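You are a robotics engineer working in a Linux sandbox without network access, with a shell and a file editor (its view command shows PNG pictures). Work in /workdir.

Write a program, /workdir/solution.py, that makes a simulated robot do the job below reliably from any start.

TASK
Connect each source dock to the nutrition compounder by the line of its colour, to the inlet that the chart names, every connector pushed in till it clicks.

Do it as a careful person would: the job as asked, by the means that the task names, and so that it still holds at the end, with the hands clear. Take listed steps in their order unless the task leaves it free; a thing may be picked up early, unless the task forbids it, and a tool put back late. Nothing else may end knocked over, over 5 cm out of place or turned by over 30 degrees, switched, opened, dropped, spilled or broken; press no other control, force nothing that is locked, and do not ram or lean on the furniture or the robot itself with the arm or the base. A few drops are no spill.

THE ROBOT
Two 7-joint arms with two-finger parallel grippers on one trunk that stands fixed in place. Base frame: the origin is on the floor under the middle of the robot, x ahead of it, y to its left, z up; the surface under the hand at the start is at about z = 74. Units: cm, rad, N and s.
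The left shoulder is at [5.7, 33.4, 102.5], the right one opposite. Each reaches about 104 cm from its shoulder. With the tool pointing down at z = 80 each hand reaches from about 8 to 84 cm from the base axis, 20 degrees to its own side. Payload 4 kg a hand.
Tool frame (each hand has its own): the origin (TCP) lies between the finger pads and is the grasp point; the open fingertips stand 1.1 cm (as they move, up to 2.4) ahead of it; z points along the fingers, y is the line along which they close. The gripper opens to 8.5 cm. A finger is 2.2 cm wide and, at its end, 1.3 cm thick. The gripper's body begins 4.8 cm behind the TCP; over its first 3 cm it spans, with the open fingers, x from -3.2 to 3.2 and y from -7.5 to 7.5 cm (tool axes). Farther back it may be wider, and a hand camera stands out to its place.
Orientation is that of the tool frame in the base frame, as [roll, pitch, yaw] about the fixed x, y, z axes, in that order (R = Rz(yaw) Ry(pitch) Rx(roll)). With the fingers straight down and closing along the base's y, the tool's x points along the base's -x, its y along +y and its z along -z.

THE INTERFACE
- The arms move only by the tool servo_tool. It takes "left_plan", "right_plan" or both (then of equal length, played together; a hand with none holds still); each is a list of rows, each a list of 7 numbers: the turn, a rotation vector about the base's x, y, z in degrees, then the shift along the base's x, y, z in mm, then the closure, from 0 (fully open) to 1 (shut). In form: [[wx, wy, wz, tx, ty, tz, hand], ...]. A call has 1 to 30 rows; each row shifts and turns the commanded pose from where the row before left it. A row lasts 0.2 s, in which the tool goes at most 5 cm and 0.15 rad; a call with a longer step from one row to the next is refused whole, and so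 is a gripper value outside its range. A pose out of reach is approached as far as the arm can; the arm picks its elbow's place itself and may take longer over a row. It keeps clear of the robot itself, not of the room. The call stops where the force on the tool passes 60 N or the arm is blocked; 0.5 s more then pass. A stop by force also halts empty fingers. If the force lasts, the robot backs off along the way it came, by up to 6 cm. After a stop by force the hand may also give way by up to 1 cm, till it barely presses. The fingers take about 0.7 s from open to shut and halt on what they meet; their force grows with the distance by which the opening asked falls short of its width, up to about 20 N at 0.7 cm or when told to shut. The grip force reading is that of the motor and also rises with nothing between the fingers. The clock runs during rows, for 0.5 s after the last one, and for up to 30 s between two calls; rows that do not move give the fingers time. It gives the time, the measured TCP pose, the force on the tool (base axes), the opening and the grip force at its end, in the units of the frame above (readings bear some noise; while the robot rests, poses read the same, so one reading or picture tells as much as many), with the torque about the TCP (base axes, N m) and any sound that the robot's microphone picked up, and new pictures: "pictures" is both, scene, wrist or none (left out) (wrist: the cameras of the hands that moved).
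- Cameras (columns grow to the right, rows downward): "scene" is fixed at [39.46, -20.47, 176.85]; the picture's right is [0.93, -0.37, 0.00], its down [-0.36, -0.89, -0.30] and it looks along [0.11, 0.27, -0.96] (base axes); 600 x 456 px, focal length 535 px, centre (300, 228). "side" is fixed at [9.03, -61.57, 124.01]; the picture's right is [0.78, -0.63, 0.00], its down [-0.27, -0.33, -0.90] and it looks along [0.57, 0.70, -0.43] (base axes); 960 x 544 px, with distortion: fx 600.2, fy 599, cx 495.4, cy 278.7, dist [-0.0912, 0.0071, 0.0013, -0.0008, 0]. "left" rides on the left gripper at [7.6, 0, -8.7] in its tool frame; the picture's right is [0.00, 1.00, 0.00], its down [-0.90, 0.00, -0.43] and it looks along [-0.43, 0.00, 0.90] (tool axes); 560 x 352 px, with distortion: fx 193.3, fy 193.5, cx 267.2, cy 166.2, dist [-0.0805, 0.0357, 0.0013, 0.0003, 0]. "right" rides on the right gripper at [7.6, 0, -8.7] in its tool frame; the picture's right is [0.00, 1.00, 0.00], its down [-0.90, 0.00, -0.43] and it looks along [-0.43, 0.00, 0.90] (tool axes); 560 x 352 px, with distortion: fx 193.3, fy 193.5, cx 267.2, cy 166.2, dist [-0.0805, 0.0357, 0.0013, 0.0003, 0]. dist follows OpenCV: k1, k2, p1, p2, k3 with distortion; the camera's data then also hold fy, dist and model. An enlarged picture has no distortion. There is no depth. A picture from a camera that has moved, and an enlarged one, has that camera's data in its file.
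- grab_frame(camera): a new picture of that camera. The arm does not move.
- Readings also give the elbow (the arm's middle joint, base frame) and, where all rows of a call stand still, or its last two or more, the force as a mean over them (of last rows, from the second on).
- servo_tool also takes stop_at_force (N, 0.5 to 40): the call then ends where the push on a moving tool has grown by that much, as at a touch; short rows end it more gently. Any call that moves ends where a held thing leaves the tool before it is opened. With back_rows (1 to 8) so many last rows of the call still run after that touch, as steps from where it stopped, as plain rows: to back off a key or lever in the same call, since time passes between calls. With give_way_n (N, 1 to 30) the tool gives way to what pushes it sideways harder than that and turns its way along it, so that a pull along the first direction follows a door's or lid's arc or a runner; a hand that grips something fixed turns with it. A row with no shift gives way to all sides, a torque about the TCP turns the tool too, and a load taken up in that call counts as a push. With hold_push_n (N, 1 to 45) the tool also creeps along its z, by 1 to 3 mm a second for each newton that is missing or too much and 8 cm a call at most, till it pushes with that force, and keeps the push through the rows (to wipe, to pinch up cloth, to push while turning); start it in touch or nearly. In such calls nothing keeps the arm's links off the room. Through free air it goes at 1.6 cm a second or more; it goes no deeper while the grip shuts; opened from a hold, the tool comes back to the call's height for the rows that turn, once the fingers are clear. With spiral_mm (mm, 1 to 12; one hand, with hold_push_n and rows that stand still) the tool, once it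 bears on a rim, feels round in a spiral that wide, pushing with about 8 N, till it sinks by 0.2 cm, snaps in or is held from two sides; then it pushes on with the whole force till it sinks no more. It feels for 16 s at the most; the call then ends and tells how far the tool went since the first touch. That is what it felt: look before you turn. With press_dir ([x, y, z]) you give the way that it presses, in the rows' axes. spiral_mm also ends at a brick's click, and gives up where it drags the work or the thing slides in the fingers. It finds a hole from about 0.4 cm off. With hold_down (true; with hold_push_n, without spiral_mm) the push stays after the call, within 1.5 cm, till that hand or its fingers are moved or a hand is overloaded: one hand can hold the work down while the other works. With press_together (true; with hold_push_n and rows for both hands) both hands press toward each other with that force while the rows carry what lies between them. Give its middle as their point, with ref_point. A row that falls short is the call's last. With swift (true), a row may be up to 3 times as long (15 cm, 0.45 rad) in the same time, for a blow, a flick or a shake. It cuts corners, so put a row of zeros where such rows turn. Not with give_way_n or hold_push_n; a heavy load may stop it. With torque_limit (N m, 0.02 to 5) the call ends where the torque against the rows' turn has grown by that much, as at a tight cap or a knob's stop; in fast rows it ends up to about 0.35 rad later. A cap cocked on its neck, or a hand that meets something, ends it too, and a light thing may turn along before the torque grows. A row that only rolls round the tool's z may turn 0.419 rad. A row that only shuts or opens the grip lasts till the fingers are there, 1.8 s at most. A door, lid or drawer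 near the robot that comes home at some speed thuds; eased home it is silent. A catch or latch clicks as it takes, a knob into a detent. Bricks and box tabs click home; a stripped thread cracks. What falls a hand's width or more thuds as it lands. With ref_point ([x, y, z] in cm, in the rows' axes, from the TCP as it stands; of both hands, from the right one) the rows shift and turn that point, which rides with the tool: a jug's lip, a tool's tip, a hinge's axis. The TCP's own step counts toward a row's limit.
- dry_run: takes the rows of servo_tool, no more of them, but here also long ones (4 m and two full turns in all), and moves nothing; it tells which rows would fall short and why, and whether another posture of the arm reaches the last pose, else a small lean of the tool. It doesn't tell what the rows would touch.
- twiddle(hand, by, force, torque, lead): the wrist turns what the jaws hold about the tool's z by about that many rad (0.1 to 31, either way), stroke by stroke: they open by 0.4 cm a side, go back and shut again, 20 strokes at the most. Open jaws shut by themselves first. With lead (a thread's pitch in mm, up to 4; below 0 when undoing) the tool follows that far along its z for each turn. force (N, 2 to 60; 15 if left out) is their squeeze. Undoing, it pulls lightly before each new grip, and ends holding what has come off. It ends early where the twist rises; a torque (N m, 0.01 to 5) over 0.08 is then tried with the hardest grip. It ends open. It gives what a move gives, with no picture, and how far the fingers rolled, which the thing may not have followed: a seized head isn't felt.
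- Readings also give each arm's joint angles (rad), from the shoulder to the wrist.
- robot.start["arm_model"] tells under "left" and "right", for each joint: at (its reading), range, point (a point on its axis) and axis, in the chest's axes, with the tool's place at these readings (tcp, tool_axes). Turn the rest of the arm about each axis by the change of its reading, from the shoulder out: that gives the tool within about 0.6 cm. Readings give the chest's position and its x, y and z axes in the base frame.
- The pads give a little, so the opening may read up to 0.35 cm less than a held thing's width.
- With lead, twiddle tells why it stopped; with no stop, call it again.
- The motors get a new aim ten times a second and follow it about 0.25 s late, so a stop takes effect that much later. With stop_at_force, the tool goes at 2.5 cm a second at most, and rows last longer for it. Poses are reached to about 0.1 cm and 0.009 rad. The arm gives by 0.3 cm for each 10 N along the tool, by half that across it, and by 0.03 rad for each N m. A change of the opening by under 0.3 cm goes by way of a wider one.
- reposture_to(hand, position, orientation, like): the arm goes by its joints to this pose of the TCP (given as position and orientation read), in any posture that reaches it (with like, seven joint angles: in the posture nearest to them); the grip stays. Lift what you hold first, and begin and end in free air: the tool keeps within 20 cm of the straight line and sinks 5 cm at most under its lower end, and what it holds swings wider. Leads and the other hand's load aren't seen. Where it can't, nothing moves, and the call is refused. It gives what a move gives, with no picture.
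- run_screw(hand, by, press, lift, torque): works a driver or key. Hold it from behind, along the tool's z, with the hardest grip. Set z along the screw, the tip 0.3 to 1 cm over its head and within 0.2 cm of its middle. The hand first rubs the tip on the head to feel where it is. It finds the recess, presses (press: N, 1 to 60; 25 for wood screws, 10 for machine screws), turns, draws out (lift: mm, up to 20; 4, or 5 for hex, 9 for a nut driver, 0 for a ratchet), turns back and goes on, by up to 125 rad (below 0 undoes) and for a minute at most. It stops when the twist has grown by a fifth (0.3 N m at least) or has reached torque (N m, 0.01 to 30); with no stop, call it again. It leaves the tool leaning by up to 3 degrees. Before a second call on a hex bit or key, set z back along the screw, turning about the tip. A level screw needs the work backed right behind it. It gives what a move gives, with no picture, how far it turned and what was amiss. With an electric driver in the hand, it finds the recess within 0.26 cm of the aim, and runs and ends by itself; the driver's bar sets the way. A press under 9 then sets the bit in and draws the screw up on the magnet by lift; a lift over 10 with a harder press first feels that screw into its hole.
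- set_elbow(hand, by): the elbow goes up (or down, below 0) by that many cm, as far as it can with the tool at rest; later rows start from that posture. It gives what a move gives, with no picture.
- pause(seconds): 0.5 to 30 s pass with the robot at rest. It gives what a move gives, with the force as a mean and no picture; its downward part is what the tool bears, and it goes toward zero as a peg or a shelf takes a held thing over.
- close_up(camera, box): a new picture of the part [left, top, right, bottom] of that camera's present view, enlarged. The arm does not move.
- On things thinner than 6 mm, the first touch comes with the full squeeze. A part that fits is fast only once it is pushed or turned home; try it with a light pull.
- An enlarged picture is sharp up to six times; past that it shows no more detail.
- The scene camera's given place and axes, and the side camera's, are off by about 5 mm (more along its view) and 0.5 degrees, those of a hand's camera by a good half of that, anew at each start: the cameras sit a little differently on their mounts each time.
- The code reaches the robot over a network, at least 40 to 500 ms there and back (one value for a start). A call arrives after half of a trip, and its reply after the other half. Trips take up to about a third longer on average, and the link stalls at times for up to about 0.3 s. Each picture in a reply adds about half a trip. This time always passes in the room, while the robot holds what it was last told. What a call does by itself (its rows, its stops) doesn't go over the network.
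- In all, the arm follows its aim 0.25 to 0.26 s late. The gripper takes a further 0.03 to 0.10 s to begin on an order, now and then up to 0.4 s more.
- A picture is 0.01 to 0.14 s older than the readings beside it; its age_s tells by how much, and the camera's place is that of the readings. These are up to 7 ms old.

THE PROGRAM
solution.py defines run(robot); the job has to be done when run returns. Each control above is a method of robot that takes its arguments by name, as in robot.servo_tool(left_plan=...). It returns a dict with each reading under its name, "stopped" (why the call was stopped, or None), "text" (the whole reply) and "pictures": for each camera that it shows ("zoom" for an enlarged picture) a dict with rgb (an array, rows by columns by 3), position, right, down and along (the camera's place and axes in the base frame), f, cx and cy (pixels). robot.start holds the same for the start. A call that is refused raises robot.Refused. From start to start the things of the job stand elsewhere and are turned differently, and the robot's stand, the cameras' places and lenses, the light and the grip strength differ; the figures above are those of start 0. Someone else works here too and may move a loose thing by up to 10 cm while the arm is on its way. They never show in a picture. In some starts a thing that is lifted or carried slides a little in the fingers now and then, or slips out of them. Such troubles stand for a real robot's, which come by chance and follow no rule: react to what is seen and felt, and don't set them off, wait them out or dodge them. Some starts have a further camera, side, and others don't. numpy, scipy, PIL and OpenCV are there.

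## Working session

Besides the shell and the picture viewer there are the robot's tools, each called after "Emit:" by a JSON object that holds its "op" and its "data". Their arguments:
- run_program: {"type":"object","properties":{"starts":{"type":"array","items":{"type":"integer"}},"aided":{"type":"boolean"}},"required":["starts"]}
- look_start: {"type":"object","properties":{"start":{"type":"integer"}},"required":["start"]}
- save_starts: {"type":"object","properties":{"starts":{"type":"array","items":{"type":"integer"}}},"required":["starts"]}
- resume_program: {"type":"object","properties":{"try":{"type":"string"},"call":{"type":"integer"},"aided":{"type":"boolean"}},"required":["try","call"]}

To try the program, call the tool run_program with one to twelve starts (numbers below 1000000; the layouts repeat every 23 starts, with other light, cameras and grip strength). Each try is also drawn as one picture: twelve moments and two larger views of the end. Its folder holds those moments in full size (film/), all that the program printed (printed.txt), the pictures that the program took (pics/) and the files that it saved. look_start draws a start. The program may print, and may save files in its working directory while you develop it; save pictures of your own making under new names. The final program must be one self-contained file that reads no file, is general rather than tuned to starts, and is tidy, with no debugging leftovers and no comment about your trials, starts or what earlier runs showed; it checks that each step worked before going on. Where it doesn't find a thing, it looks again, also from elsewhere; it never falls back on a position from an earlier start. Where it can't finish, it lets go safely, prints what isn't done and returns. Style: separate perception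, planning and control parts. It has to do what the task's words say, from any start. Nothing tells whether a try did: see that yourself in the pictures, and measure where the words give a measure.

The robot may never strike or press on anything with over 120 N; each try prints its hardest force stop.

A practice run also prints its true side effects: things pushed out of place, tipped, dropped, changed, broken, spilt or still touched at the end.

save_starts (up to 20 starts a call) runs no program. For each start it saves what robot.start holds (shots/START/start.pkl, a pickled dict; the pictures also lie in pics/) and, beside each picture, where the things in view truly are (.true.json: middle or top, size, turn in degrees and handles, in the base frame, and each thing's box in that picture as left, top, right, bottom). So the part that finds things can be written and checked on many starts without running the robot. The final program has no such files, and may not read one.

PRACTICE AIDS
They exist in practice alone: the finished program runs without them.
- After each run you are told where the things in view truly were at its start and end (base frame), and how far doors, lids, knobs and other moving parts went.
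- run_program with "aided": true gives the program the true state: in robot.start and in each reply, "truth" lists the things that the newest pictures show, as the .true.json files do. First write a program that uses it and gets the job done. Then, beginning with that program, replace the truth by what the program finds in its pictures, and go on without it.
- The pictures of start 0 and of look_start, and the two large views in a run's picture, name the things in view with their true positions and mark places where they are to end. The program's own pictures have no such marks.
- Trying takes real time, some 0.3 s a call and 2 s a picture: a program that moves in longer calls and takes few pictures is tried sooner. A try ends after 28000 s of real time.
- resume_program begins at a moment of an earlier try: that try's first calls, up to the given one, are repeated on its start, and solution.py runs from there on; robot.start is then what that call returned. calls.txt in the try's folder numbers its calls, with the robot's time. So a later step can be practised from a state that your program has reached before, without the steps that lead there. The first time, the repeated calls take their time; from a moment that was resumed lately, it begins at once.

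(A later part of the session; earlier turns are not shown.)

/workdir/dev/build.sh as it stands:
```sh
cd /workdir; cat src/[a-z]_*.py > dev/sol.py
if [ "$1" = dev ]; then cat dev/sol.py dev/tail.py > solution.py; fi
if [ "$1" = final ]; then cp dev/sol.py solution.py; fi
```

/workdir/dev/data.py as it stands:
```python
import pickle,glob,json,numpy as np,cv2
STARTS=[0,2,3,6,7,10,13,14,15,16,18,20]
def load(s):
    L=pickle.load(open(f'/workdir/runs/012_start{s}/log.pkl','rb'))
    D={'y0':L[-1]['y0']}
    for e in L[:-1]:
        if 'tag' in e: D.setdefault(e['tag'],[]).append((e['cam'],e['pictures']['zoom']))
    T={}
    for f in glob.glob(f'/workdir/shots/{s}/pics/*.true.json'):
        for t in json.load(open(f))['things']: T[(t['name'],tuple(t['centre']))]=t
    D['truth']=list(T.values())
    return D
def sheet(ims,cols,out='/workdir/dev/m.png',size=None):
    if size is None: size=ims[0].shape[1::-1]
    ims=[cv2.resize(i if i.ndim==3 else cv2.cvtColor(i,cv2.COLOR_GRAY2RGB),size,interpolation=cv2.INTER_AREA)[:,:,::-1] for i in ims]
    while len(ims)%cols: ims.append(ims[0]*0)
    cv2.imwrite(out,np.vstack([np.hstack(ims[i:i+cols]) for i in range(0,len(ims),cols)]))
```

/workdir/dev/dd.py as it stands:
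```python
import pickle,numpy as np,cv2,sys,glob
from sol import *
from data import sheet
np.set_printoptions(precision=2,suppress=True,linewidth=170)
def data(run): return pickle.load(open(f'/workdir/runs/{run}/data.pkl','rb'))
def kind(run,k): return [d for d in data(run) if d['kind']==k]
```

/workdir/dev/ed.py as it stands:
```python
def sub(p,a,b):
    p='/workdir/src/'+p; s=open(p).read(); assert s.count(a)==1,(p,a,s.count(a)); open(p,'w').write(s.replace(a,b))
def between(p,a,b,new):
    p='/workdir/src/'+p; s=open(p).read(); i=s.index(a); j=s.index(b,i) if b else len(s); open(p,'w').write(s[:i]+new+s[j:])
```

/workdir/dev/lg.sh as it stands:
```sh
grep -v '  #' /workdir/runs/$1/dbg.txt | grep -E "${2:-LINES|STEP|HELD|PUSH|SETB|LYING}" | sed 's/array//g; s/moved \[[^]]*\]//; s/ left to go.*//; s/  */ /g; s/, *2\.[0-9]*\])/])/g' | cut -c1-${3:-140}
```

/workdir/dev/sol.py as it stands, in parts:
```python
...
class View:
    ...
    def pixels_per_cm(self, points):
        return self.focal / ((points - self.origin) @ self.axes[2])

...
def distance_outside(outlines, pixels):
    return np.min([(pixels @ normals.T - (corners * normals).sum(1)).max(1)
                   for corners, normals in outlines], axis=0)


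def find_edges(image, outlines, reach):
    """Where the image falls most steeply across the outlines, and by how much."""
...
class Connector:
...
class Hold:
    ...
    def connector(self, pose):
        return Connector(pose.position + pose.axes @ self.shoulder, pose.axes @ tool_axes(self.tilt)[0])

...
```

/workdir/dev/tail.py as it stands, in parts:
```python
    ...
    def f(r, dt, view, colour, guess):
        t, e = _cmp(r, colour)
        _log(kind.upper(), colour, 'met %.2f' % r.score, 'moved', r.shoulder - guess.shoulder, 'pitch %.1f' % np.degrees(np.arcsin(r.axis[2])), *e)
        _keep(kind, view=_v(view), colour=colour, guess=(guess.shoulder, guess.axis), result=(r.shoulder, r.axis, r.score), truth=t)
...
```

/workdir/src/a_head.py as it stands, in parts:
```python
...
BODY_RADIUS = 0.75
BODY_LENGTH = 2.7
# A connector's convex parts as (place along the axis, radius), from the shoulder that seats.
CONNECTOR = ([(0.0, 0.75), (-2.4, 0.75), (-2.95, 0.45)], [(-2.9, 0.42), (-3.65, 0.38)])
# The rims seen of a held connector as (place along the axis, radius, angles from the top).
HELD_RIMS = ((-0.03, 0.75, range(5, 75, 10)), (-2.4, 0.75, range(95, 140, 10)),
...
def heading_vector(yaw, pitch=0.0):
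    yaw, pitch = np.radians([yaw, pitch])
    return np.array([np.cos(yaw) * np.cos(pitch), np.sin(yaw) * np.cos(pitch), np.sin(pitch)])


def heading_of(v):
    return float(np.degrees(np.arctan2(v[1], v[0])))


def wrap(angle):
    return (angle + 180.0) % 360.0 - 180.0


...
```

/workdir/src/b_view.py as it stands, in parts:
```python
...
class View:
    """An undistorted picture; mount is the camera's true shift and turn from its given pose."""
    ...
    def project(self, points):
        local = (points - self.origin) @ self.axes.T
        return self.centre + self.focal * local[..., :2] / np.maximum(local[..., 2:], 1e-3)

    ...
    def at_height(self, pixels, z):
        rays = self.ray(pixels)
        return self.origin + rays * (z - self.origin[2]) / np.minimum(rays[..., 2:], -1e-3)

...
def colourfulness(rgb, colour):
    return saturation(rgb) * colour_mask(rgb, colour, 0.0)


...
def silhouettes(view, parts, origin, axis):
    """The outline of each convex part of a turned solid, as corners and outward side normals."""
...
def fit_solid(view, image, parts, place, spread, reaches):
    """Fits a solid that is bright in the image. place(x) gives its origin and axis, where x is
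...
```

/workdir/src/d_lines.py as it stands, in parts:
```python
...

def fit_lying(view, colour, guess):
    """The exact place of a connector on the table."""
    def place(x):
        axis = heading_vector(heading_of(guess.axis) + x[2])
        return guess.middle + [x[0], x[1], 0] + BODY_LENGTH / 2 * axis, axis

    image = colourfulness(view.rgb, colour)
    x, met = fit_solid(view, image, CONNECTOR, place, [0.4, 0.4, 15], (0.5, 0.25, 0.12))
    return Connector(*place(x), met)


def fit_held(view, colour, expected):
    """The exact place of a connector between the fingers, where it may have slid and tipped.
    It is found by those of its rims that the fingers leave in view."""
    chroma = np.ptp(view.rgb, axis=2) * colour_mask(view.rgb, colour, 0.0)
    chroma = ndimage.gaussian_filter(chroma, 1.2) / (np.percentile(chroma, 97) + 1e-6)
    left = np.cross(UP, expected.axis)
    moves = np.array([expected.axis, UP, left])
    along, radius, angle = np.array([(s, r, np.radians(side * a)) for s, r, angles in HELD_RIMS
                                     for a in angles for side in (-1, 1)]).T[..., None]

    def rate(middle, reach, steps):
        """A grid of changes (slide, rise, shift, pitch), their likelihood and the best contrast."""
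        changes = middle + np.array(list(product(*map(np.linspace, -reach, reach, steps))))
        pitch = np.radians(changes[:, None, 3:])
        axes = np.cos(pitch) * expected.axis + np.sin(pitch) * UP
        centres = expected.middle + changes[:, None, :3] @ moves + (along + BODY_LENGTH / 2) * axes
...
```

View /workdir/dev/m.png

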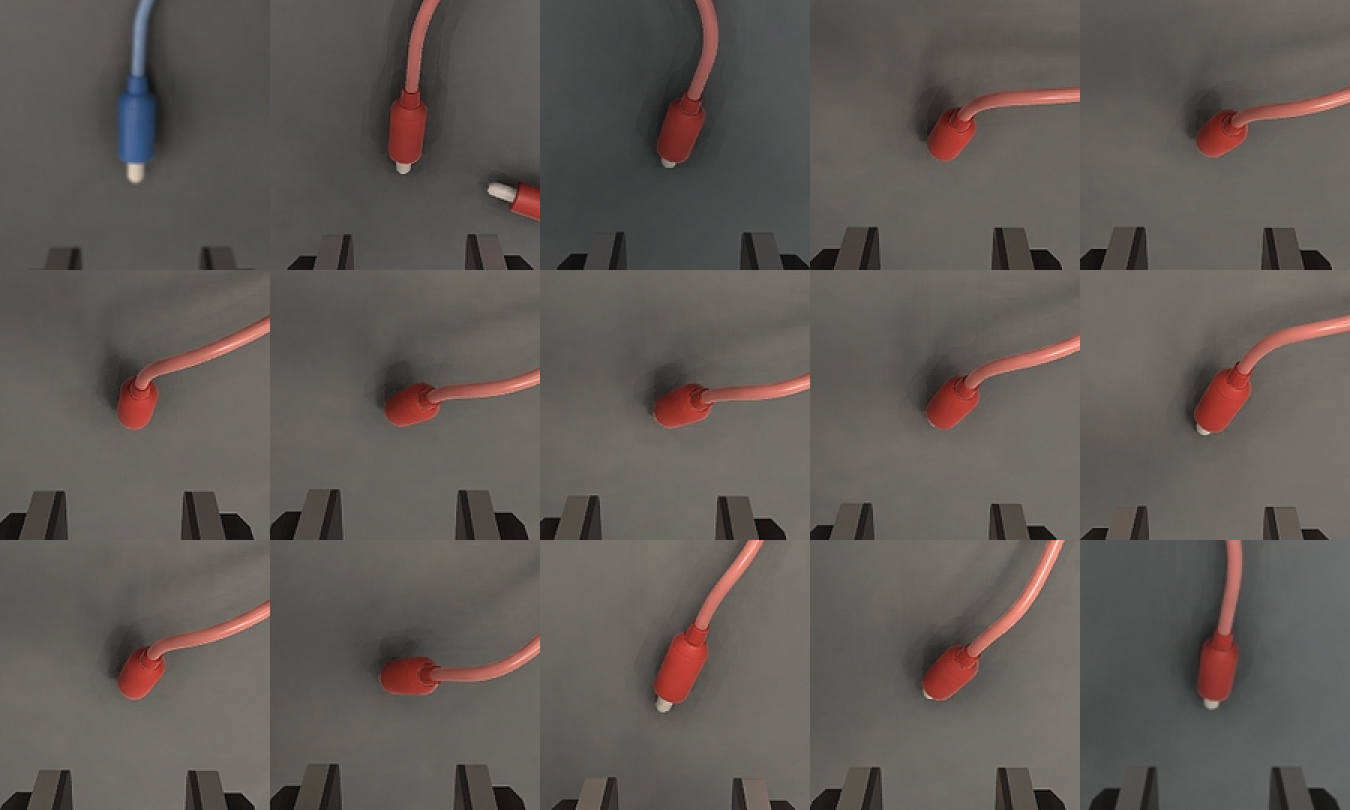

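```bash
cd /workdir; sh dev/lg.sh 016_start16 'STEP|SETB|PUSH|LYING|HELD' 190 | sed -n 1,95p
```

```text
 70.7 STEP 1.1s ('Shift', 'green', 'right') (([-10.5 , -39.24]), ([-39. , -28. ]), False)
 112.2 STEP 0.6s ('Shift', 'yellow', 'left') (([-20.89, -4.48]), ([-39. , 51. ]), False)
 154.0 STEP 2.6s ('Shift', 'blue', 'right') (([-22.5 , 16.3 ]), ([-39. , -51. ]), False)
 199.5 STEP 2.7s ('Shift', 'red', 'right') (([-36.56, -57.16]), ([-39. , -0. ]), False)
 240.3 STEP 0.6s ('Shift', 'red', 'left') (([-38.57, 3.39]), ([-39. , 28. ]), False)
 279.8 STEP 0.2s ('Shift', 'blue', 'right') (([-41.06, -55.38]), ([-39. , -51. ]), False)
 307.6 STEP 0.2s ('Plug', 'red', 'right') (([-20.04, 21.04, 0.75]), 2)
 320.0 LYING red met 0.91 pitch 0.0 ERR [-0.05 0.01 0.02] yaw 0.2 pitch 0.0 true 0
 329.3 HELD red met 0.72 pitch -0.0 ERR [ 0.03 -0.03 -0.06] yaw 0.3 pitch -0.0 true 0
 349.0 PUSH [-0. 8.4] snaps 1 grip 38.7
 360.2 STEP 0.6s ('Shift', 'red', 'left') (([-22.58, 15.57]), ([-22. , 12.82]), True)
 392.8 STEP 0.2s ('Plug', 'red', 'left') (([-16.28, 20.93, 0.75]), 'red')
 404.0 LYING red met 0.71 pitch 0.0 ERR [-0.23 0.8 -0.48] yaw -1.4 pitch 0.0 true -31
 414.3 HELD red met 0.40 pitch -18.4 ERR [ 0.87 -0.03 -0.57] yaw 9.4 pitch -18.4 true -26
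 421.2 SETBACK the red connector has to be gripped anew
 430.3 STEP 0.1s ('Plug', 'red', 'left') (([-18.62, 17.32, 0.75]), 'red')
 441.0 LYING red met 0.81 pitch 0.0 ERR [-0.35 0.38 -0.68] yaw -15.6 pitch 0.0 true -37
 446.1 SETBACK a finger came down on something
 455.7 STEP 0.7s ('Shift', 'red', 'left') (([-17.23, 14.54]), ([-22. , 15.82]), True)
 466.4 SETBACK the red line is no longer where it was
 475.9 STEP 0.5s ('Shift', 'red', 'left') (([-20.79, 16.41]), ([-22. , 15.82]), True)
 510.2 STEP 0.1s ('Plug', 'red', 'left') (([-21.81, 20.1 , 0.75]), 'red')
 521.1 LYING red met 0.75 pitch 0.0 ERR [-0.21 0.18 -0.48] yaw 2.0 pitch 0.0 true -31
 532.5 HELD red met 0.45 pitch -8.5 ERR [ 0.09 -0.04 -0.11] yaw 12.9 pitch -8.5 true -21
 539.1 SETBACK the red connector has to be gripped anew
 548.4 STEP 0.1s ('Plug', 'red', 'left') (([-19.65, 16.05, 0.75]), 'red')
 559.4 LYING red met 0.70 pitch 0.0 ERR [-0.01 0.83 -0.68] yaw -22.8 pitch 0.0 true -38
 565.1 SETBACK a finger came down on something
 574.6 STEP 0.4s ('Shift', 'red', 'left') (([-24.22, 10.95]), ([-22. , 12.82]), True)
 608.2 STEP 0.1s ('Plug', 'red', 'left') (([-15.72, 18.26, 0.75]), 'red')
 619.0 LYING red met 0.78 pitch 0.0 ERR [-0.19 0.68 -0.68] yaw -24.5 pitch 0.0 true -37
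 624.8 SETBACK a finger came down on something
 633.6 STEP 0.1s ('Plug', 'red', 'left') (([-16.33, 19.38, 0.75]), 'red')
 643.9 LYING red met 0.78 pitch 0.0 ERR [-0.26 0.25 -0.48] yaw -4.0 pitch 0.0 true -31
 654.6 HELD red met 0.24 pitch -6.3 ERR [ 0.21 -0.01 -0.38] yaw 6.4 pitch -6.3 true -27
 661.5 SETBACK the red connector has to be gripped anew
 670.4 STEP 0.4s ('Shift', 'red', 'left') (([-16.98, 12.13]), ([-22. , 15.82]), True)
 680.4 SETBACK the red line is no longer where it was
 689.3 STEP 0.5s ('Shift', 'red', 'left') (([-21.73, 14.23]), ([-22. , 15.82]), True)
 698.2 SETBACK the red line is no longer where it was
 706.5 STEP 0.6s ('Shift', 'red', 'left') (([-17.7 , 16.5 ]), ([-22. , 15.82]), True)
 717.1 LYING red met 0.76 pitch 0.0 ERR [-0.11 0.47 -0.68] yaw 15.3 pitch 0.0 true -37
 744.5 STEP 0.1s ('Plug', 'red', 'left') (([-21.21, 16.37, 0.75]), 'red')
 755.4 LYING red met 0.82 pitch 0.0 ERR [-0.29 0.19 -0.48] yaw -3.8 pitch 0.0 true -31
 766.2 HELD red met 0.24 pitch -4.6 ERR [ 0.12 0.01 -0.32] yaw 5.2 pitch -4.6 true -27
 773.1 SETBACK the red connector has to be gripped anew
 781.8 STEP 0.1s ('Plug', 'red', 'left') (([-17.79, 15.09, 0.75]), 'red')
 792.0 LYING red met 0.77 pitch 0.0 ERR [ 0.12 0.68 -0.78] yaw -44.5 pitch 0.0 true -42
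 802.8 HELD red met 0.24 pitch -20.0 ERR [ 1.02 -0.01 -0.52] yaw -37.0 pitch -20.0 true -33
 809.5 SETBACK the red connector has to be gripped anew
 818.3 STEP 0.3s ('Shift', 'red', 'left') (([-18.84, 8.55]), ([-22. , 12.82]), True)
 827.5 SETBACK the red line is no longer where it was
 836.6 STEP 0.6s ('Shift', 'red', 'left') (([-23. , 12.41]), ([-22. , 12.82]), True)
 845.8 SETBACK the red line is no longer where it was
 854.4 STEP 0.4s ('Shift', 'red', 'left') (([-22. , 7.12]), ([-22. , 12.82]), True)
 869.4 SETBACK the fingers shut to 0.00 cm on what should be 0.5 cm wide
 877.8 STEP 0.4s ('Shift', 'red', 'left') (([-18.73, 14.46]), ([-22. , 12.82]), True)
 886.3 LYING red met 0.89 pitch 0.0 ERR [ 0.02 0.13 -0.28] yaw -6.7 pitch 0.0 true -24
 911.5 STEP 0.1s ('Plug', 'red', 'left') (([-21.12, 14.07, 0.75]), 'red')
 920.9 LYING red met 0.75 pitch 0.0 ERR [ 0.39 0.63 -0.38] yaw -22.0 pitch 0.0 true -26
 930.3 HELD red met 0.47 pitch -15.1 ERR [ 0.75 0. -0.45] yaw -14.3 pitch -15.1 true -23
 949.3 PUSH [-0.22 5.5 ] snaps 1 grip 38.4
 966.7 PUSH [-0.01 14.5 ] snaps 2 grip 38.8
 975.4 STEP 0.1s ('Plug', 'green', 'left') (([-20.95, -24.97, 0.75]), 0)
 988.1 LYING green met 0.92 pitch 0.0 ERR [-0.09 0.08 0.02] yaw -0.6 pitch 0.0 true 0
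 997.9 HELD green met 0.77 pitch -0.6 ERR [0.09 0.04 0.02] yaw -0.1 pitch -0.6 true 0
1016.5 PUSH [-0.07 8.2 ] snaps 3 grip 38.9
1026.3 STEP 0.1s ('Plug', 'green', 'right') (([-22.38, -18.65, 0.75]), 'green')
1036.6 LYING green met 0.90 pitch 0.0 ERR [-0.02 0.12 0.02] yaw -1.2 pitch 0.0 true 0
1048.1 HELD green met 0.72 pitch -1.7 ERR [-0.11 -0. -0.04] yaw 0.7 pitch -1.7 true 0
1066.6 PUSH [0.16 9.7 ] snaps 4 grip 38.8
1075.3 STEP 0.1s ('Plug', 'yellow', 'left') (([-20.38, 50.6 , 0.75]), 1)
1081.6 LYING yellow met 0.92 pitch 0.0 ERR [-0.05 -0.02 0.02] yaw 0.3 pitch 0.0 true 0
1093.6 HELD yellow met 0.73 pitch -0.4 ERR [ 0.03 -0. -0.01] yaw -0.1 pitch -0.4 true 1
1113.3 PUSH [-0.11 8.8 ] snaps 5 grip 38.9
1121.3 STEP 0.1s ('Plug', 'yellow', 'left') (([-22.6 , 26.38, 0.75]), 'yellow')
1130.4 LYING yellow met 0.90 pitch 0.0 ERR [-0.07 -0.12 0.02] yaw 0.2 pitch 0.0 true 0
1141.5 HELD yellow met 0.72 pitch -1.2 ERR [0.01 0.02 0.02] yaw -0.6 pitch -1.2 true 0
1159.3 PUSH [0.12 8.7 ] snaps 6 grip 38.7
1166.3 STEP 0.1s ('Plug', 'blue', 'right') (([-26.61, -44.26, 0.75]), 3)
1174.7 LYING blue met 0.85 pitch 0.0 ERR [-0.13 -0.01 0.02] yaw -0.4 pitch 0.0 true 0
1187.5 HELD blue met 0.46 pitch -6.0 ERR [-0.66 -0.06 0.4 ] yaw -0.3 pitch -6.0 true -6
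1195.8 SETBACK the blue connector has to be gripped anew
1204.8 STEP 0.1s ('Plug', 'blue', 'left') (([-18.22, -22.69, 0.75]), 3)
1216.9 LYING blue met 0.84 pitch 0.0 ERR [-0.03 0.06 0.02] yaw -0.8 pitch 0.0 true 0
1228.2 HELD blue met 0.43 pitch 0.1 ERR [ 0.05 0.02 -0. ] yaw 0.1 pitch 0.1 true 1
1235.5 SETBACK the blue connector has to be gripped anew
1246.2 STEP 0.2s ('Shift', 'blue', 'right') (([-32.84, -17.71]), ([-39. , -51. ]), False)
1285.1 STEP 0.1s ('Plug', 'blue', 'right') (([-16.62, -53.83, 0.75]), 3)
1295.8 LYING blue met 0.91 pitch 0.0 ERR [-0.08 0.17 0.02] yaw -0.8 pitch 0.0 true 0
1308.4 HELD blue met 0.78 pitch -0.3 ERR [ 0.01 -0.03 -0.07] yaw 0.6 pitch -0.3 true 1
1328.9 PUSH [-0. 8.7] snaps 7 grip 38.5
1339.6 STEP 0.1s ('Plug', 'blue', 'right') (([-22.3 , -32.25, 0.75]), 'blue')
1349.2 LYING blue met 0.91 pitch 0.0 ERR [-0.04 0.13 0.02] yaw -0.9 pitch 0.0 true 0
1360.9 HELD blue met 0.70 pitch -1.0 ERR [-0.04 -0.01 0.07] yaw -0.1 pitch -1.0 true 1
```

```bash
cd /workdir/dev; cat > t21.py <<'E'
from dd import *
import os,time
SUPPORTS=np.array([(1.1,0.3),(0,0.75),(-2.4,0.75)])
def rise(pitch):
    p=np.radians(pitch); return (SUPPORTS[:,1]*np.cos(p)-(SUPPORTS[:,0]+BODY_LENGTH/2)*np.sin(p)).max()-BODY_RADIUS
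def fits(view,colour,guess):
    image=colourfulness(view.rgb,colour); out=[]
    for turn,pitch in [(0,0),*product((-50,-25,0,25,50),(-15,-35))]:
        def place(x):
            axis=heading_vector(heading_of(guess.axis)+turn+x[2],pitch+x[3])
            middle=view.at_height(view.project(guess.middle+[x[0],x[1],0]),guess.middle[2]+rise(pitch+x[3]))
            return middle+BODY_LENGTH/2*axis,axis
        x,met=fit_solid(view,image,CONNECTOR,place,[.4,.4,15,8 if pitch else 1],(0.5,0.25,0.12))
        out.append(Connector(*place(x),met))
    return out
def err(n,t):
    c=n.shoulder-0.9*n.axis
    return np.array([*(c-t['centre']),wrap(heading_of(n.axis)-t['yaw']-90),np.degrees(np.arcsin(n.axis[2]))-(t['tilt']-90)])
if __name__=='__main__':
  R=[]
  for r in sorted(os.listdir('../runs')):
    if r[:3] not in ('015','016'): continue
    for d in kind(r,'lying'):
        t=d['truth']
        if not t: continue
        v=View(*d['view']); g=Connector(*d['guess']); t0=time.time(); F=fits(v,d['colour'],g); t0=time.time()-t0
        R.append((r,d['t'],d['colour'],t,F))
        b=max(F[1:],key=lambda f:f.score)
        print(r,d['t'],d['colour'],'true %d'%(t['tilt']-90),'%.1fs'%t0,'level %.2f'%F[0].score,err(F[0],t),'best %.2f'%b.score,err(b,t))
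  pickle.dump(R,open('t21.pkl','wb'))
E
timeout 560 python3 t21.py
```

```text
015_start4 351.7 red true 0 1.3s level 0.91 [-0.13  0.    0.07  0.12  1.2 ] best 1.00 [ -0.19  -0.02   0.23  -0.19 -13.5 ]
015_start4 406.5 red true 0 0.9s level 0.90 [-0.03 -0.33  0.08  0.11  1.41] best 0.99 [ -0.03  -0.34   0.19  -1.29 -10.51]
015_start4 459.9 green true 0 0.9s level 0.91 [-0.13 -0.11  0.05 -0.6   0.43] best 0.92 [-0.14 -0.11  0.06 -0.59 -1.41]
015_start4 513.7 green true 0 1.0s level 0.89 [-0.    0.17  0.06 -1.01  0.62] best 1.00 [ -0.02   0.25   0.21   0.21 -11.62]
015_start4 563.6 blue true 4 1.0s level 0.91 [ -0.04   0.    -0.01 179.9   -2.22] best 1.00 [  -0.03    0.      0.04 -178.17  -10.59]
015_start4 615.5 blue true 8 1.0s level 0.93 [   0.02    0.01   -0.12 -175.53   -6.52] best 1.00 [   0.02    0.     -0.07 -176.71  -13.66]
015_start4 667.2 yellow true 0 1.0s level 0.89 [ 0.08 -0.36  0.07  0.83  1.  ] best 0.92 [ 0.08 -0.36  0.11  1.86 -4.65]
015_start4 723.1 yellow true 0 1.0s level 0.90 [ 0.08 -0.28  0.09  0.5   1.73] best 1.00 [  0.08  -0.3    0.2   -0.43 -11.02]
015_start5 238.5 green true 0 1.0s level 0.91 [-0.11 -0.02  0.09  0.1   0.65] best 1.00 [ -0.2   -0.05   0.26  -1.28 -13.67]
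015_start5 294.4 green true 0 1.1s level 0.91 [-0.16  0.17 -0.01 -0.45  0.71] best 0.98 [ -0.18   0.23   0.12  -0.26 -10.13]
015_start5 349.5 red true 0 0.9s level 0.91 [-0.15  0.04 -0.   -0.3   1.14] best 1.00 [ -0.2    0.03   0.12  -0.09 -10.76]
015_start5 407.1 red true 0 1.0s level 0.90 [-0.05 -0.17  0.01  0.35  1.53] best 1.00 [ -0.05  -0.19   0.11  -0.53 -10.03]
015_start5 456.9 blue true 0 0.9s level 0.91 [-0.2   0.11 -0.01 -0.44  0.84] best 1.00 [ -0.25   0.16   0.13   1.96 -11.24]
015_start5 511.7 blue true 0 1.1s level 0.91 [-0.13  0.14 -0.01 -0.47  0.68] best 1.00 [ -0.14   0.19   0.12   1.43 -10.64]
015_start5 564.0 yellow true 0 0.9s level 0.91 [-0.07 -0.01  0.02  0.22  1.8 ] best 0.95 [ -0.09  -0.03   0.13  -1.86 -11.17]
015_start5 621.9 yellow true 0 1.0s level 0.90 [ 0.03 -0.19  0.02 -0.13  2.1 ] best 1.00 [  0.01  -0.15   0.12  -0.68 -10.11]
015_start8 252.2 red true 0 1.4s level 0.91 [-0.2  -0.11 -0.06  0.38  1.19] best 1.00 [ -0.25  -0.12   0.06   1.33 -10.69]
015_start8 304.0 red true -6 1.1s level 0.91 [-0.06 -0.01 -0.08 -1.01  6.45] best 1.00 [-0.09 -0.1   0.12  0.69 -8.94]
015_start8 359.1 green true 0 1.2s level 0.90 [-0.11  0.04 -0.07  0.13  0.82] best 1.00 [ -0.18   0.05   0.07   0.39 -11.1 ]
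015_start8 409.5 green true 0 1.3s level 0.89 [-0.06  0.01 -0.06 -0.74  1.13] best 0.99 [-0.08  0.03  0.05  2.52 -9.87]
015_start8 457.2 yellow true 0 0.9s level 0.91 [-0.08 -0.04 -0.05 -0.37  1.67] best 0.99 [-0.09 -0.04  0.03 -0.04 -8.41]
015_start8 510.2 yellow true 0 0.9s level 0.91 [-0.03 -0.1  -0.04  0.29  1.77] best 0.93 [ -0.02  -0.11   0.09  -2.09 -12.67]
015_start8 557.4 blue true 0 1.0s level 0.90 [-0.19 -0.07 -0.07  0.05  0.83] best 0.98 [-0.24 -0.08  0.06  0.46 -9.97]
015_start8 604.8 blue true 0 1.1s level 0.90 [-0.08  0.01 -0.06 -0.95  1.08] best 0.94 [ -0.09   0.06   0.07  -0.95 -11.  ]
016_start11 244.9 red true 0 1.4s level 0.92 [-0.19 -0.05 -0.01 -0.14  1.21] best 0.99 [-0.24 -0.04  0.11 -0.74 -9.92]
016_start11 295.6 red true 0 1.3s level 0.92 [-0.02 -0.09  0.    0.59  1.48] best 0.95 [ -0.02  -0.12   0.12  -1.2  -11.1 ]
016_start11 343.1 green true 0 1.0s level 0.92 [-0.18  0.1  -0.02 -0.06  0.73] best 1.00 [-0.24  0.12  0.1   0.11 -9.64]
016_start11 391.9 green true 0 1.2s level 0.89 [ 0.04  0.18 -0.02 -0.44  0.65] best 0.99 [ 0.03  0.24  0.1   0.69 -9.53]
016_start11 434.5 yellow true 0 1.2s level 0.91 [-0.14  0.01  0.01 -0.25  1.71] best 0.91 [-0.14  0.01  0.01 -0.15  1.97]
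016_start11 484.7 yellow true 0 1.0s level 0.90 [ 0.03 -0.05  0.01  0.33  1.86] best 0.90 [ 0.03 -0.01 -0.03  0.36 -0.38]
016_start11 528.1 blue true 0 1.0s level 0.91 [-0.14  0.03 -0.01 -0.65  1.15] best 1.00 [-0.18  0.04  0.09 -0.68 -9.01]
016_start11 574.5 blue true 0 1.2s level 0.91 [ 0.04  0.22 -0.02 -0.55  0.86] best 1.00 [  0.04   0.28   0.12   0.22 -11.04]
016_start12 256.5 green true 0 1.2s level 0.87 [-0.03  0.02  0.03 -0.6   0.32] best 0.94 [-0.09  0.12  0.17 -0.48 -9.85]
016_start12 397.3 green true 0 1.1s level 0.90 [-0.03  0.03  0.04 -0.09  0.47] best 1.00 [ -0.11   0.01   0.19  -0.45 -11.36]
016_start12 536.2 green true 0 1.2s level 0.91 [-0.05  0.19  0.03 -0.08  0.13] best 0.98 [ -0.13   0.25   0.17  -0.19 -10.4 ]
016_start12 585.2 red true -8 0.9s level 0.91 [ 0.06  0.1  -0.07  1.37  7.79] best 0.99 [-0.    0.    0.14  6.65 -7.78]
016_start12 636.2 red true -16 0.9s level 0.91 [-0.01  0.16 -0.16 -8.6  15.13] best 0.97 [-0.09 -0.03  0.16 -1.   -8.12]
016_start12 685.2 blue true 0 1.3s level 0.90 [-0.01  0.24  0.03 -0.04  0.3 ] best 1.00 [ -0.05   0.31   0.2    1.02 -12.43]
016_start12 737.0 blue true 0 1.0s level 0.91 [ 0.02  0.22  0.03 -0.99  0.12] best 0.99 [  0.01   0.32   0.19  -0.29 -12.04]
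016_start12 781.8 yellow true 0 1.2s level 0.91 [-0.06  0.05  0.07  0.17  1.7 ] best 0.96 [-0.05  0.04  0.15 -2.33 -8.71]
016_start12 835.2 yellow true 0 1.2s level 0.91 [-0.12 -0.02  0.07  0.42  1.73] best 0.96 [-0.12 -0.01  0.17  2.06 -9.84]
016_start15 246.4 red true 0 1.3s level 0.91 [-0.1   0.02 -0.   -0.07  1.35] best 1.00 [-0.13 -0.    0.11 -0.28 -9.94]
016_start15 295.7 red true 0 1.0s level 0.91 [-0.02 -0.06  0.   -0.14  1.54] best 1.00 [-0.02 -0.07  0.09 -1.12 -8.67]
016_start15 347.7 green true 0 0.9s level 0.91 [-0.1   0.12 -0.02 -0.84  0.65] best 0.99 [-0.15  0.16  0.1  -3.33 -9.9 ]
016_start15 402.1 green true 0 1.5s level 0.89 [ 0.    0.15 -0.02 -0.84  0.64] best 1.00 [ -0.01   0.22   0.12  -1.05 -11.2 ]
016_start15 460.4 yellow true 5 0.9s level 0.94 [  0.09  -0.03  -0.12 177.86  -4.47] best 0.90 [ -0.11   0.22   0.2  178.3    9.05]
016_start15 517.8 yellow true 2 1.1s level 0.91 [  -0.01   -0.01    0.02 -178.79    0.16] best 0.93 [  -0.      0.06   -0.   -177.77   -4.31]
016_start15 567.6 blue true 0 1.0s level 0.90 [-0.11  0.09 -0.02 -0.44  0.69] best 1.00 [ -0.15   0.13   0.11   1.73 -10.06]
016_start15 621.5 blue true 0 1.1s level 0.91 [-0.09  0.14 -0.01 -0.71  1.17] best 1.00 [-0.1   0.18  0.1   1.74 -9.59]
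016_start16 320.0 red true 0 1.1s level 0.91 [-0.06 -0.    0.04  0.11  1.04] best 1.00 [ -0.11  -0.03   0.16   0.45 -10.08]
016_start16 404.0 red true -31 1.2s level 0.70 [-0.23  0.83 -0.48 -1.05 31.13] best 0.93 [-0.08 -0.03  0.03 20.37  0.8 ]
016_start16 441.0 red true -37 1.5s level 0.79 [ -0.35   0.38  -0.68 -15.58  37.02] best 0.90 [-0.07 -0.04 -0.02 23.96  1.38]
016_start16 521.1 red true -31 0.9s level 0.75 [-0.2   0.17 -0.47  2.44 30.27] best 0.91 [ 0.02 -0.04  0.04 24.2   0.48]
016_start16 559.4 red true -38 0.9s level 0.70 [  0.07   0.91  -0.68 -22.42  38.03] best 0.92 [-0.11 -0.03  0.02 18.26  0.38]
016_start16 619.0 red true -37 1.0s level 0.77 [ -0.21   0.68  -0.68 -24.48  37.01] best 0.92 [-0.07  0.07  0.02 19.05 -0.49]
016_start16 643.9 red true -31 0.9s level 0.77 [-0.23  0.28 -0.48 -3.44 30.66] best 0.92 [-0.08 -0.08  0.05 19.17  0.17]
016_start16 717.1 red true -37 1.0s level 0.76 [-0.11  0.48 -0.68 15.26 36.99] best 0.93 [-0.05 -0.07 -0.02 22.95  1.07]
016_start16 755.4 red true -31 1.0s level 0.80 [-0.29  0.19 -0.48 -3.42 30.8 ] best 0.92 [-0.06 -0.08  0.05 24.64  0.25]
016_start16 792.0 red true -42 1.0s level 0.77 [  0.12   0.67  -0.78 -44.81  42.25] best 0.94 [ 0.03 -0.02  0.03  5.39 -0.12]
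016_start16 886.3 red true -24 1.1s level 0.89 [ 0.02  0.13 -0.28 -6.69 23.89] best 0.93 [-0.08 -0.05  0.04 -3.01  0.48]
016_start16 920.9 red true -26 0.9s level 0.75 [  0.38   0.63  -0.38 -21.95  25.85] best 0.94 [ 0.01 -0.02  0.07 -5.81 -1.83]
016_start16 988.1 green true 0 1.1s level 0.92 [-0.09  0.08  0.03 -0.56  0.59] best 1.00 [ -0.17   0.11   0.19  -0.57 -11.95]
016_start16 1036.6 green true 0 1.0s level 0.91 [-0.02  0.12  0.02 -1.22  0.27] best 1.00 [-0.02  0.2   0.15 -2.4  -8.84]
016_start16 1081.6 yellow true 0 1.2s level 0.92 [-0.07 -0.03  0.06  0.32  1.78] best 1.00 [-0.1  -0.02  0.16 -1.38 -9.95]
016_start16 1130.4 yellow true 0 1.5s level 0.90 [-0.06 -0.12  0.06  0.06  1.68] best 0.95 [ -0.06  -0.13   0.19  -2.8  -12.27]
016_start16 1174.7 blue true 0 1.4s level 0.85 [-0.13 -0.01  0.03 -0.34  0.53] best 0.92 [ -0.19  -0.06   0.17  -1.51 -10.99]
016_start16 1216.9 blue true 0 1.6s level 0.84 [-0.03  0.06  0.03 -0.77  0.39] best 0.93 [ -0.12   0.11   0.17  -1.   -10.73]
016_start16 1295.8 blue true 0 1.5s level 0.91 [-0.09  0.18  0.04 -0.77  0.75] best 0.96 [-0.12  0.23  0.16 -3.43 -9.63]
016_start16 1349.2 blue true 0 1.2s level 0.91 [-0.04  0.14  0.03 -0.86  0.61] best 1.00 [ -0.03   0.2    0.18  -0.81 -11.26]
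016_start3 276.3 red true 0 1.1s level 0.91 [-0.08 -0.02  0.01 -0.34  0.68] best 1.00 [ -0.15  -0.05   0.15   0.58 -10.99]
016_start3 332.9 red true 0 1.0s level 0.91 [-0.13 -0.2   0.02 -0.37  1.28] best 0.93 [-0.14 -0.23  0.12  1.14 -8.85]
016_start3 395.6 green true 0 1.2s level 0.90 [-0.07 -0.02  0.01 -0.81  0.88] best 1.00 [ -0.13   0.01   0.15  -1.6  -11.4 ]
016_start3 455.2 green true 0 1.1s level 0.90 [ 0.03  0.19 -0.01 -1.06 -0.03] best 1.00 [  0.05   0.29   0.16   0.65 -12.06]
016_start3 507.1 yellow true 0 1.1s level 0.91 [-0.11 -0.11  0.03 -0.15  1.71] best 0.97 [-0.1  -0.11  0.11  4.11 -7.92]
016_start3 567.3 yellow true 0 1.2s level 0.91 [-0.07 -0.25  0.04  0.18  1.8 ] best 1.00 [ -0.05  -0.26   0.17  -2.01 -12.83]
016_start3 623.8 blue true 0 1.1s level 0.90 [-0.07  0.18  0.    0.13  0.55] best 1.00 [ -0.15   0.21   0.15   0.91 -11.08]
016_start3 675.8 blue true 0 0.9s level 0.90 [-0.01  0.26 -0.   -0.81  0.27] best 1.00 [ -0.01   0.34   0.16   0.83 -11.73]
016_start9 372.6 green true -6 1.3s level 0.90 [-0.03  0.14  0.01 -3.38  5.43] best 1.00 [ -0.02   0.29   0.24  -1.24 -12.07]
016_start9 429.7 green true 0 1.0s level 0.90 [ 0.1   0.21  0.   -0.78  0.06] best 1.00 [  0.12   0.3    0.15  -1.14 -10.12]
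016_start9 481.4 red true 0 1.0s level 0.91 [-0.14 -0.01  0.02  0.31  0.75] best 1.00 [-0.21 -0.03  0.14  1.38 -9.65]
016_start9 529.1 red true -13 1.2s level 0.91 [ 0.03 -0.05 -0.1  -4.46 12.8 ] best 0.95 [ -0.01  -0.2    0.22  -4.76 -10.42]
016_start9 606.3 blue true 0 1.4s level 0.92 [-0.08  0.12  0.01 -0.79  0.3 ] best 1.00 [ -0.14   0.19   0.17  -0.24 -11.68]
016_start9 657.0 blue true 0 1.1s level 0.91 [ 0.06  0.16  0.01 -0.59  0.48] best 0.99 [  0.07   0.24   0.16   1.98 -11.27]
016_start9 703.5 yellow true 0 1.2s level 0.91 [-0.15 -0.09  0.05  0.29  1.85] best 0.92 [-0.11 -0.07  0.06  1.5  -3.69]
016_start9 754.3 yellow true 0 1.3s level 0.91 [-0.02 -0.23  0.05 -0.07  1.74] best 0.91 [-0.01 -0.15  0.01 -1.31 -0.34]
```

```bash
cd /workdir/dev; cat > t22.py <<'E'
from t21 import *
R=pickle.load(open('t21.pkl','rb')); ims=[]
for r,tm in [('015_start4',351.7),('015_start4',723.1),('016_start3',623.8),('016_start11',343.1),('016_start16',404.0),('016_start16',441.0),('016_start16',792.0),('016_start12',636.2)]:
    d=[d for d in kind(r,'lying') if abs(d['t']-tm)<.1][0]; F=[x for x in R if x[0]==r and abs(x[1]-tm)<.1][0][4]
    v=View(*d['view']); p=v.project(np.array(d['truth']['centre'])).astype(int)-45; k=4
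    im=cv2.resize(v.picture['rgb'][p[1]:p[1]+90,p[0]:p[0]+90],None,fx=k,fy=k,interpolation=cv2.INTER_CUBIC)
    for f,c in ((F[0],(255,255,255)),(max(F[1:],key=lambda f:f.score),(0,255,255))):
        for co,_ in silhouettes(v,CONNECTOR,f.shoulder,f.axis): cv2.polylines(im,[((co-p+.5)*k).astype(np.int32)],True,c,1)
    ims.append(im)
sheet(ims,4)
E
python3 t22.py
```

```text
(no output)
```

View /workdir/dev/m.png

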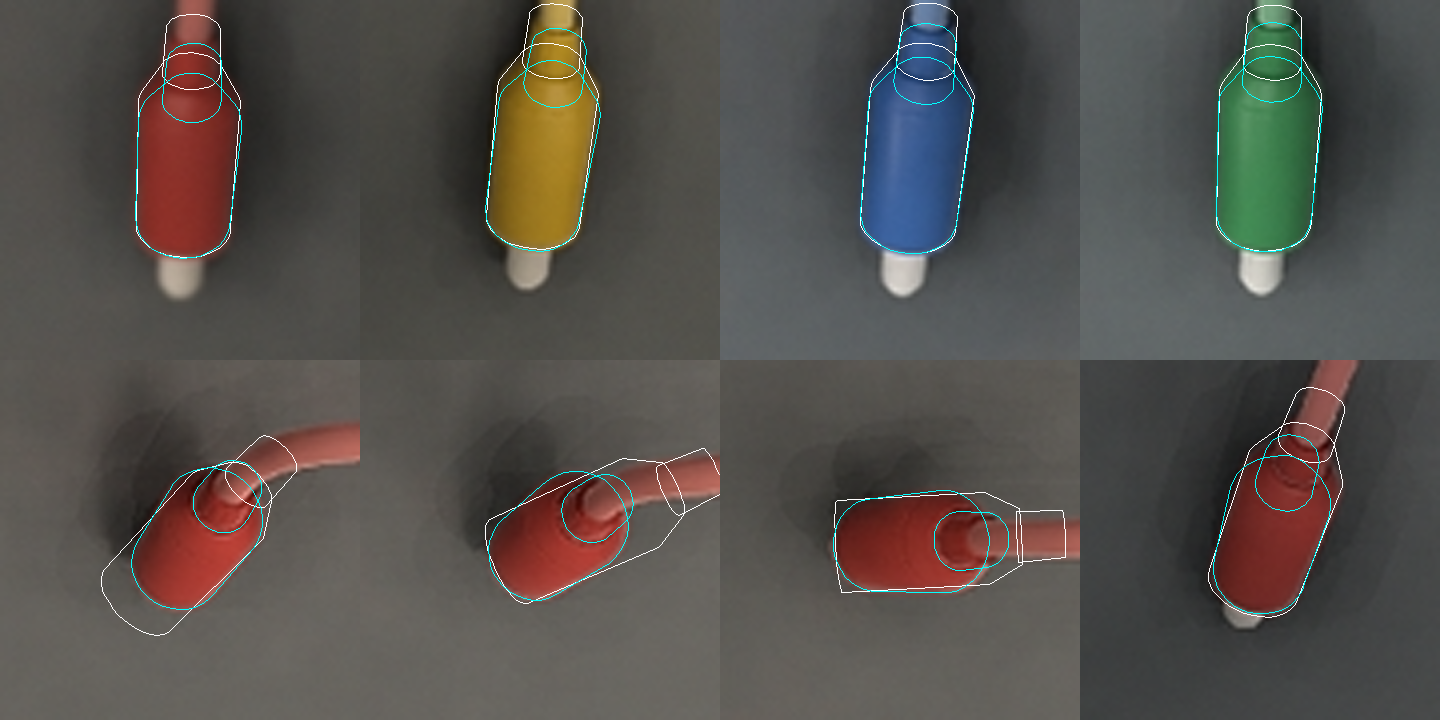

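```bash
cd /workdir/dev; cat > t23.py <<'E'
from t21 import *
import sol
D=[]
for r in sorted(os.listdir('../runs')):
    if r[:3] in ('015','016'): D+=[(r,d) for d in kind(r,'lying') if d['truth']]
pickle.dump(D,open('lying.pkl','wb'))
E=[]
for r,d in D[::2]:
    if d['truth']['tilt']!=90: continue
    v=View(*d['view']); s,a,_=d['result']; im=colourfulness(v.rgb,d['colour'])
    e,f=find_edges(im,silhouettes(v,([(0,.75),(-2.35,.75),(-2.7,.45)],[(-2.7,.42),(-3.2,.38)]),s,a),0.25*v.pixels_per_cm(s))
    E.append((v,s,a,e,np.clip(f/(0.5*np.percentile(f,75)),0,1)))
def res(x):
    M=([(x[0],x[1]),(x[2],x[1]),(x[3],x[4])],[(x[3],x[4]),(x[5],x[6])])
    return np.concatenate([w*distance_outside(silhouettes(v,M,s,a),e) for v,s,a,e,w in E])
f=least_squares(res,[0,.75,-2.35,-2.7,.44,-3.2,.38],loss='soft_l1',f_scale=.5,diff_step=None); print(f.x,np.median(np.abs(f.fun)))
E
python3 t23.py
```

```text
[ 0.01  0.77 -2.4  -2.87  0.51 -3.28  0.43] 0.31021568333576965
```

```bash
cd /workdir/dev; cat > e1.py <<'E'
from ed import *
sub('a_head.py','CONNECTOR = ([(0.0, 0.75), (-2.4, 0.75), (-2.95, 0.45)], [(-2.9, 0.42), (-3.65, 0.38)])\n','''CONNECTOR = ([(0.0, 0.76), (-2.4, 0.76), (-2.85, 0.5)], [(-2.85, 0.48), (-3.25, 0.42)])
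RESTING_RIMS = np.array([(1.1, 0.3), (0.0, 0.75), (-2.4, 0.75)])
''')
between('d_lines.py','def fit_lying','def fit_held','''def fit_lying(view, colour, guess):
    """The exact place of a connector on the table, where its tube may tip it onto its nose."""
    image = colourfulness(view.rgb, colour)
    along, radius = RESTING_RIMS.T

    def fit_from(yaw, pitch, pitch_spread):
        def place(x):
            axis = heading_vector(yaw + x[2], pitch + x[3])
            height = max(radius * np.hypot(*axis[:2]) - (along + BODY_LENGTH / 2) * axis[2])
            pixel = view.project(guess.middle + [x[0], x[1], 0])
            middle = view.at_height(pixel, guess.middle[2] - BODY_RADIUS + height)
            return middle + BODY_LENGTH / 2 * axis, axis

        spread = [0.4, 0.4, 15, pitch_spread]
        x, met = fit_solid(view, image, CONNECTOR, place, spread, (0.5, 0.25, 0.12))
        return Connector(*place(x), met)

    yaw = heading_of(guess.axis)
    level = fit_from(yaw, 0, 2)
    if level.score > 0.95:
        return level
    tipped = [fit_from(yaw + turn, pitch, 8) for turn in (-50, -25, 0, 25, 50) for pitch in (-15, -35)]
    return max(level, *tipped, key=lambda connector: connector.score)


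''')
E
python3 e1.py; cd ..; sh dev/build.sh; cd dev; cat > t23.py <<'E'
from t21 import *
D=pickle.load(open('lying.pkl','rb')); A=[]
for r,d in D:
    t=d['truth']; v=View(*d['view']); t0=time.time(); n=fit_lying(v,d['colour'],Connector(*d['guess'])); t0=time.time()-t0
    e=err(n,t); e[3]=wrap(2*e[3])/2
    if t['tilt']==90: A.append([*e,n.score])
    if t['tilt']!=90 or t0>.5 or abs(e[4])>3: print(r,d['t'],d['colour'],'true %d'%(t['tilt']-90),'%.1fs %.2f'%(t0,n.score),e)
A=np.array(A); print(len(A),A.mean(0),A.std(0),np.abs(A).max(0))
E
python3 t23.py
```

```text
015_start4 563.6 blue true 4 0.2s 1.00 [-0.11  0.05  0.08 -0.38  1.33]
015_start4 615.5 blue true 8 0.2s 1.00 [-0.14  0.1  -0.    4.13 -1.76]
015_start4 667.2 yellow true 0 0.2s 0.98 [ 0.1  -0.39  0.13  0.77  3.51]
015_start4 723.1 yellow true 0 0.2s 1.00 [ 0.08 -0.33  0.17  0.21  4.92]
015_start5 407.1 red true 0 0.1s 1.00 [-0.06 -0.21  0.07  0.2   3.79]
015_start5 564.0 yellow true 0 0.1s 1.00 [-0.17 -0.06  0.12  0.22  6.02]
015_start5 621.9 yellow true 0 0.2s 1.00 [ 0.01 -0.24  0.12 -0.05  5.74]
015_start8 252.2 red true 0 0.1s 1.00 [-0.25 -0.13 -0.01  0.42  3.12]
015_start8 304.0 red true -6 0.8s 1.00 [-0.09 -0.09  0.02 -1.21 -1.58]
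015_start8 457.2 yellow true 0 0.1s 1.00 [-0.16 -0.08  0.05 -0.36  5.34]
015_start8 510.2 yellow true 0 0.1s 1.00 [-0.04 -0.16  0.03  0.32  4.84]
016_start11 244.9 red true 0 0.1s 1.00 [-0.25 -0.05  0.05 -0.06  3.48]
016_start11 295.6 red true 0 0.1s 1.00 [-0.03 -0.14  0.06  0.7   3.82]
016_start11 434.5 yellow true 0 0.2s 1.00 [-0.26 -0.05  0.12 -0.25  6.39]
016_start11 484.7 yellow true 0 0.1s 1.00 [ 0.03 -0.15  0.11  0.4   5.71]
016_start11 528.1 blue true 0 0.1s 1.00 [-0.19  0.04  0.05 -0.91  3.25]
016_start12 256.5 green true 0 0.9s 0.93 [-0.05  0.05  0.08 -0.58  2.4 ]
016_start12 585.2 red true -8 0.9s 1.00 [-0.02 -0.    0.09  1.8  -3.65]
016_start12 636.2 red true -16 0.9s 0.97 [-0.08 -0.01  0.11 -2.6  -6.08]
016_start12 781.8 yellow true 0 0.1s 1.00 [-0.11  0.    0.15  0.22  4.84]
016_start12 835.2 yellow true 0 0.2s 1.00 [-0.12 -0.09  0.15  0.65  4.96]
016_start15 246.4 red true 0 0.1s 1.00 [-0.13  0.01  0.04 -0.13  3.07]
016_start15 295.7 red true 0 0.2s 1.00 [-0.03 -0.1   0.05 -0.09  3.3 ]
016_start15 460.4 yellow true 5 0.2s 1.00 [-0.1   0.21  0.03 -1.26  1.56]
016_start15 517.8 yellow true 2 0.2s 1.00 [-0.02 -0.12  0.13  0.94  4.55]
016_start16 404.0 red true -31 0.8s 0.93 [-0.07 -0.04  0.03 19.66  0.92]
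016_start16 441.0 red true -37 1.1s 0.91 [-0.06 -0.07 -0.   24.98  0.51]
016_start16 521.1 red true -31 0.9s 0.93 [ 0.02 -0.05  0.05 24.91 -0.05]
016_start16 559.4 red true -38 1.0s 0.93 [-0.13 -0.04  0.01 16.58  0.86]
016_start16 619.0 red true -37 1.1s 0.92 [-0.09  0.09 -0.01 16.88  0.92]
016_start16 643.9 red true -31 1.0s 0.93 [-0.1  -0.06  0.01 18.31  1.46]
016_start16 717.1 red true -37 0.8s 0.93 [-0.08 -0.03 -0.16 21.24  6.6 ]
016_start16 755.4 red true -31 0.8s 0.91 [-0.07 -0.09  0.04 24.29  0.62]
016_start16 792.0 red true -42 1.1s 0.93 [ 0.01  0.01 -0.    2.89  1.26]
016_start16 886.3 red true -24 0.9s 1.00 [-0.09 -0.06  0.05 -3.52  0.26]
016_start16 920.9 red true -26 0.9s 0.93 [-0.    0.    0.02 -6.73 -0.36]
016_start16 1081.6 yellow true 0 0.2s 1.00 [-0.13 -0.05  0.14  0.47  4.65]
016_start16 1130.4 yellow true 0 0.2s 1.00 [-0.08 -0.19  0.15  0.21  5.23]
016_start16 1174.7 blue true 0 0.9s 0.94 [-0.15 -0.03  0.06 -0.37  1.59]
016_start16 1216.9 blue true 0 0.9s 0.93 [-0.06  0.07  0.05 -0.78  1.28]
016_start3 332.9 red true 0 0.2s 1.00 [-0.13 -0.23  0.08 -0.45  3.31]
016_start3 507.1 yellow true 0 0.2s 0.98 [-0.23 -0.18  0.15 -0.06  6.16]
016_start3 567.3 yellow true 0 0.9s 1.00 [-0.06 -0.23  0.04 -1.11 -3.16]
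016_start9 372.6 green true -6 0.9s 1.00 [-0.03  0.27  0.16 -3.96 -5.41]
016_start9 529.1 red true -13 0.9s 0.96 [-0.02 -0.2   0.12 -3.53 -2.72]
016_start9 703.5 yellow true 0 0.2s 1.00 [-0.21 -0.14  0.14  0.7   5.43]
016_start9 754.3 yellow true 0 0.2s 1.00 [-0.03 -0.32  0.15 -0.08  5.77]
65 [-0.09  0.01  0.06 -0.38  2.62  1.  ] [0.09 0.16 0.05 0.58 1.82 0.01] [0.26 0.39 0.17 1.34 6.39 1.  ]
```

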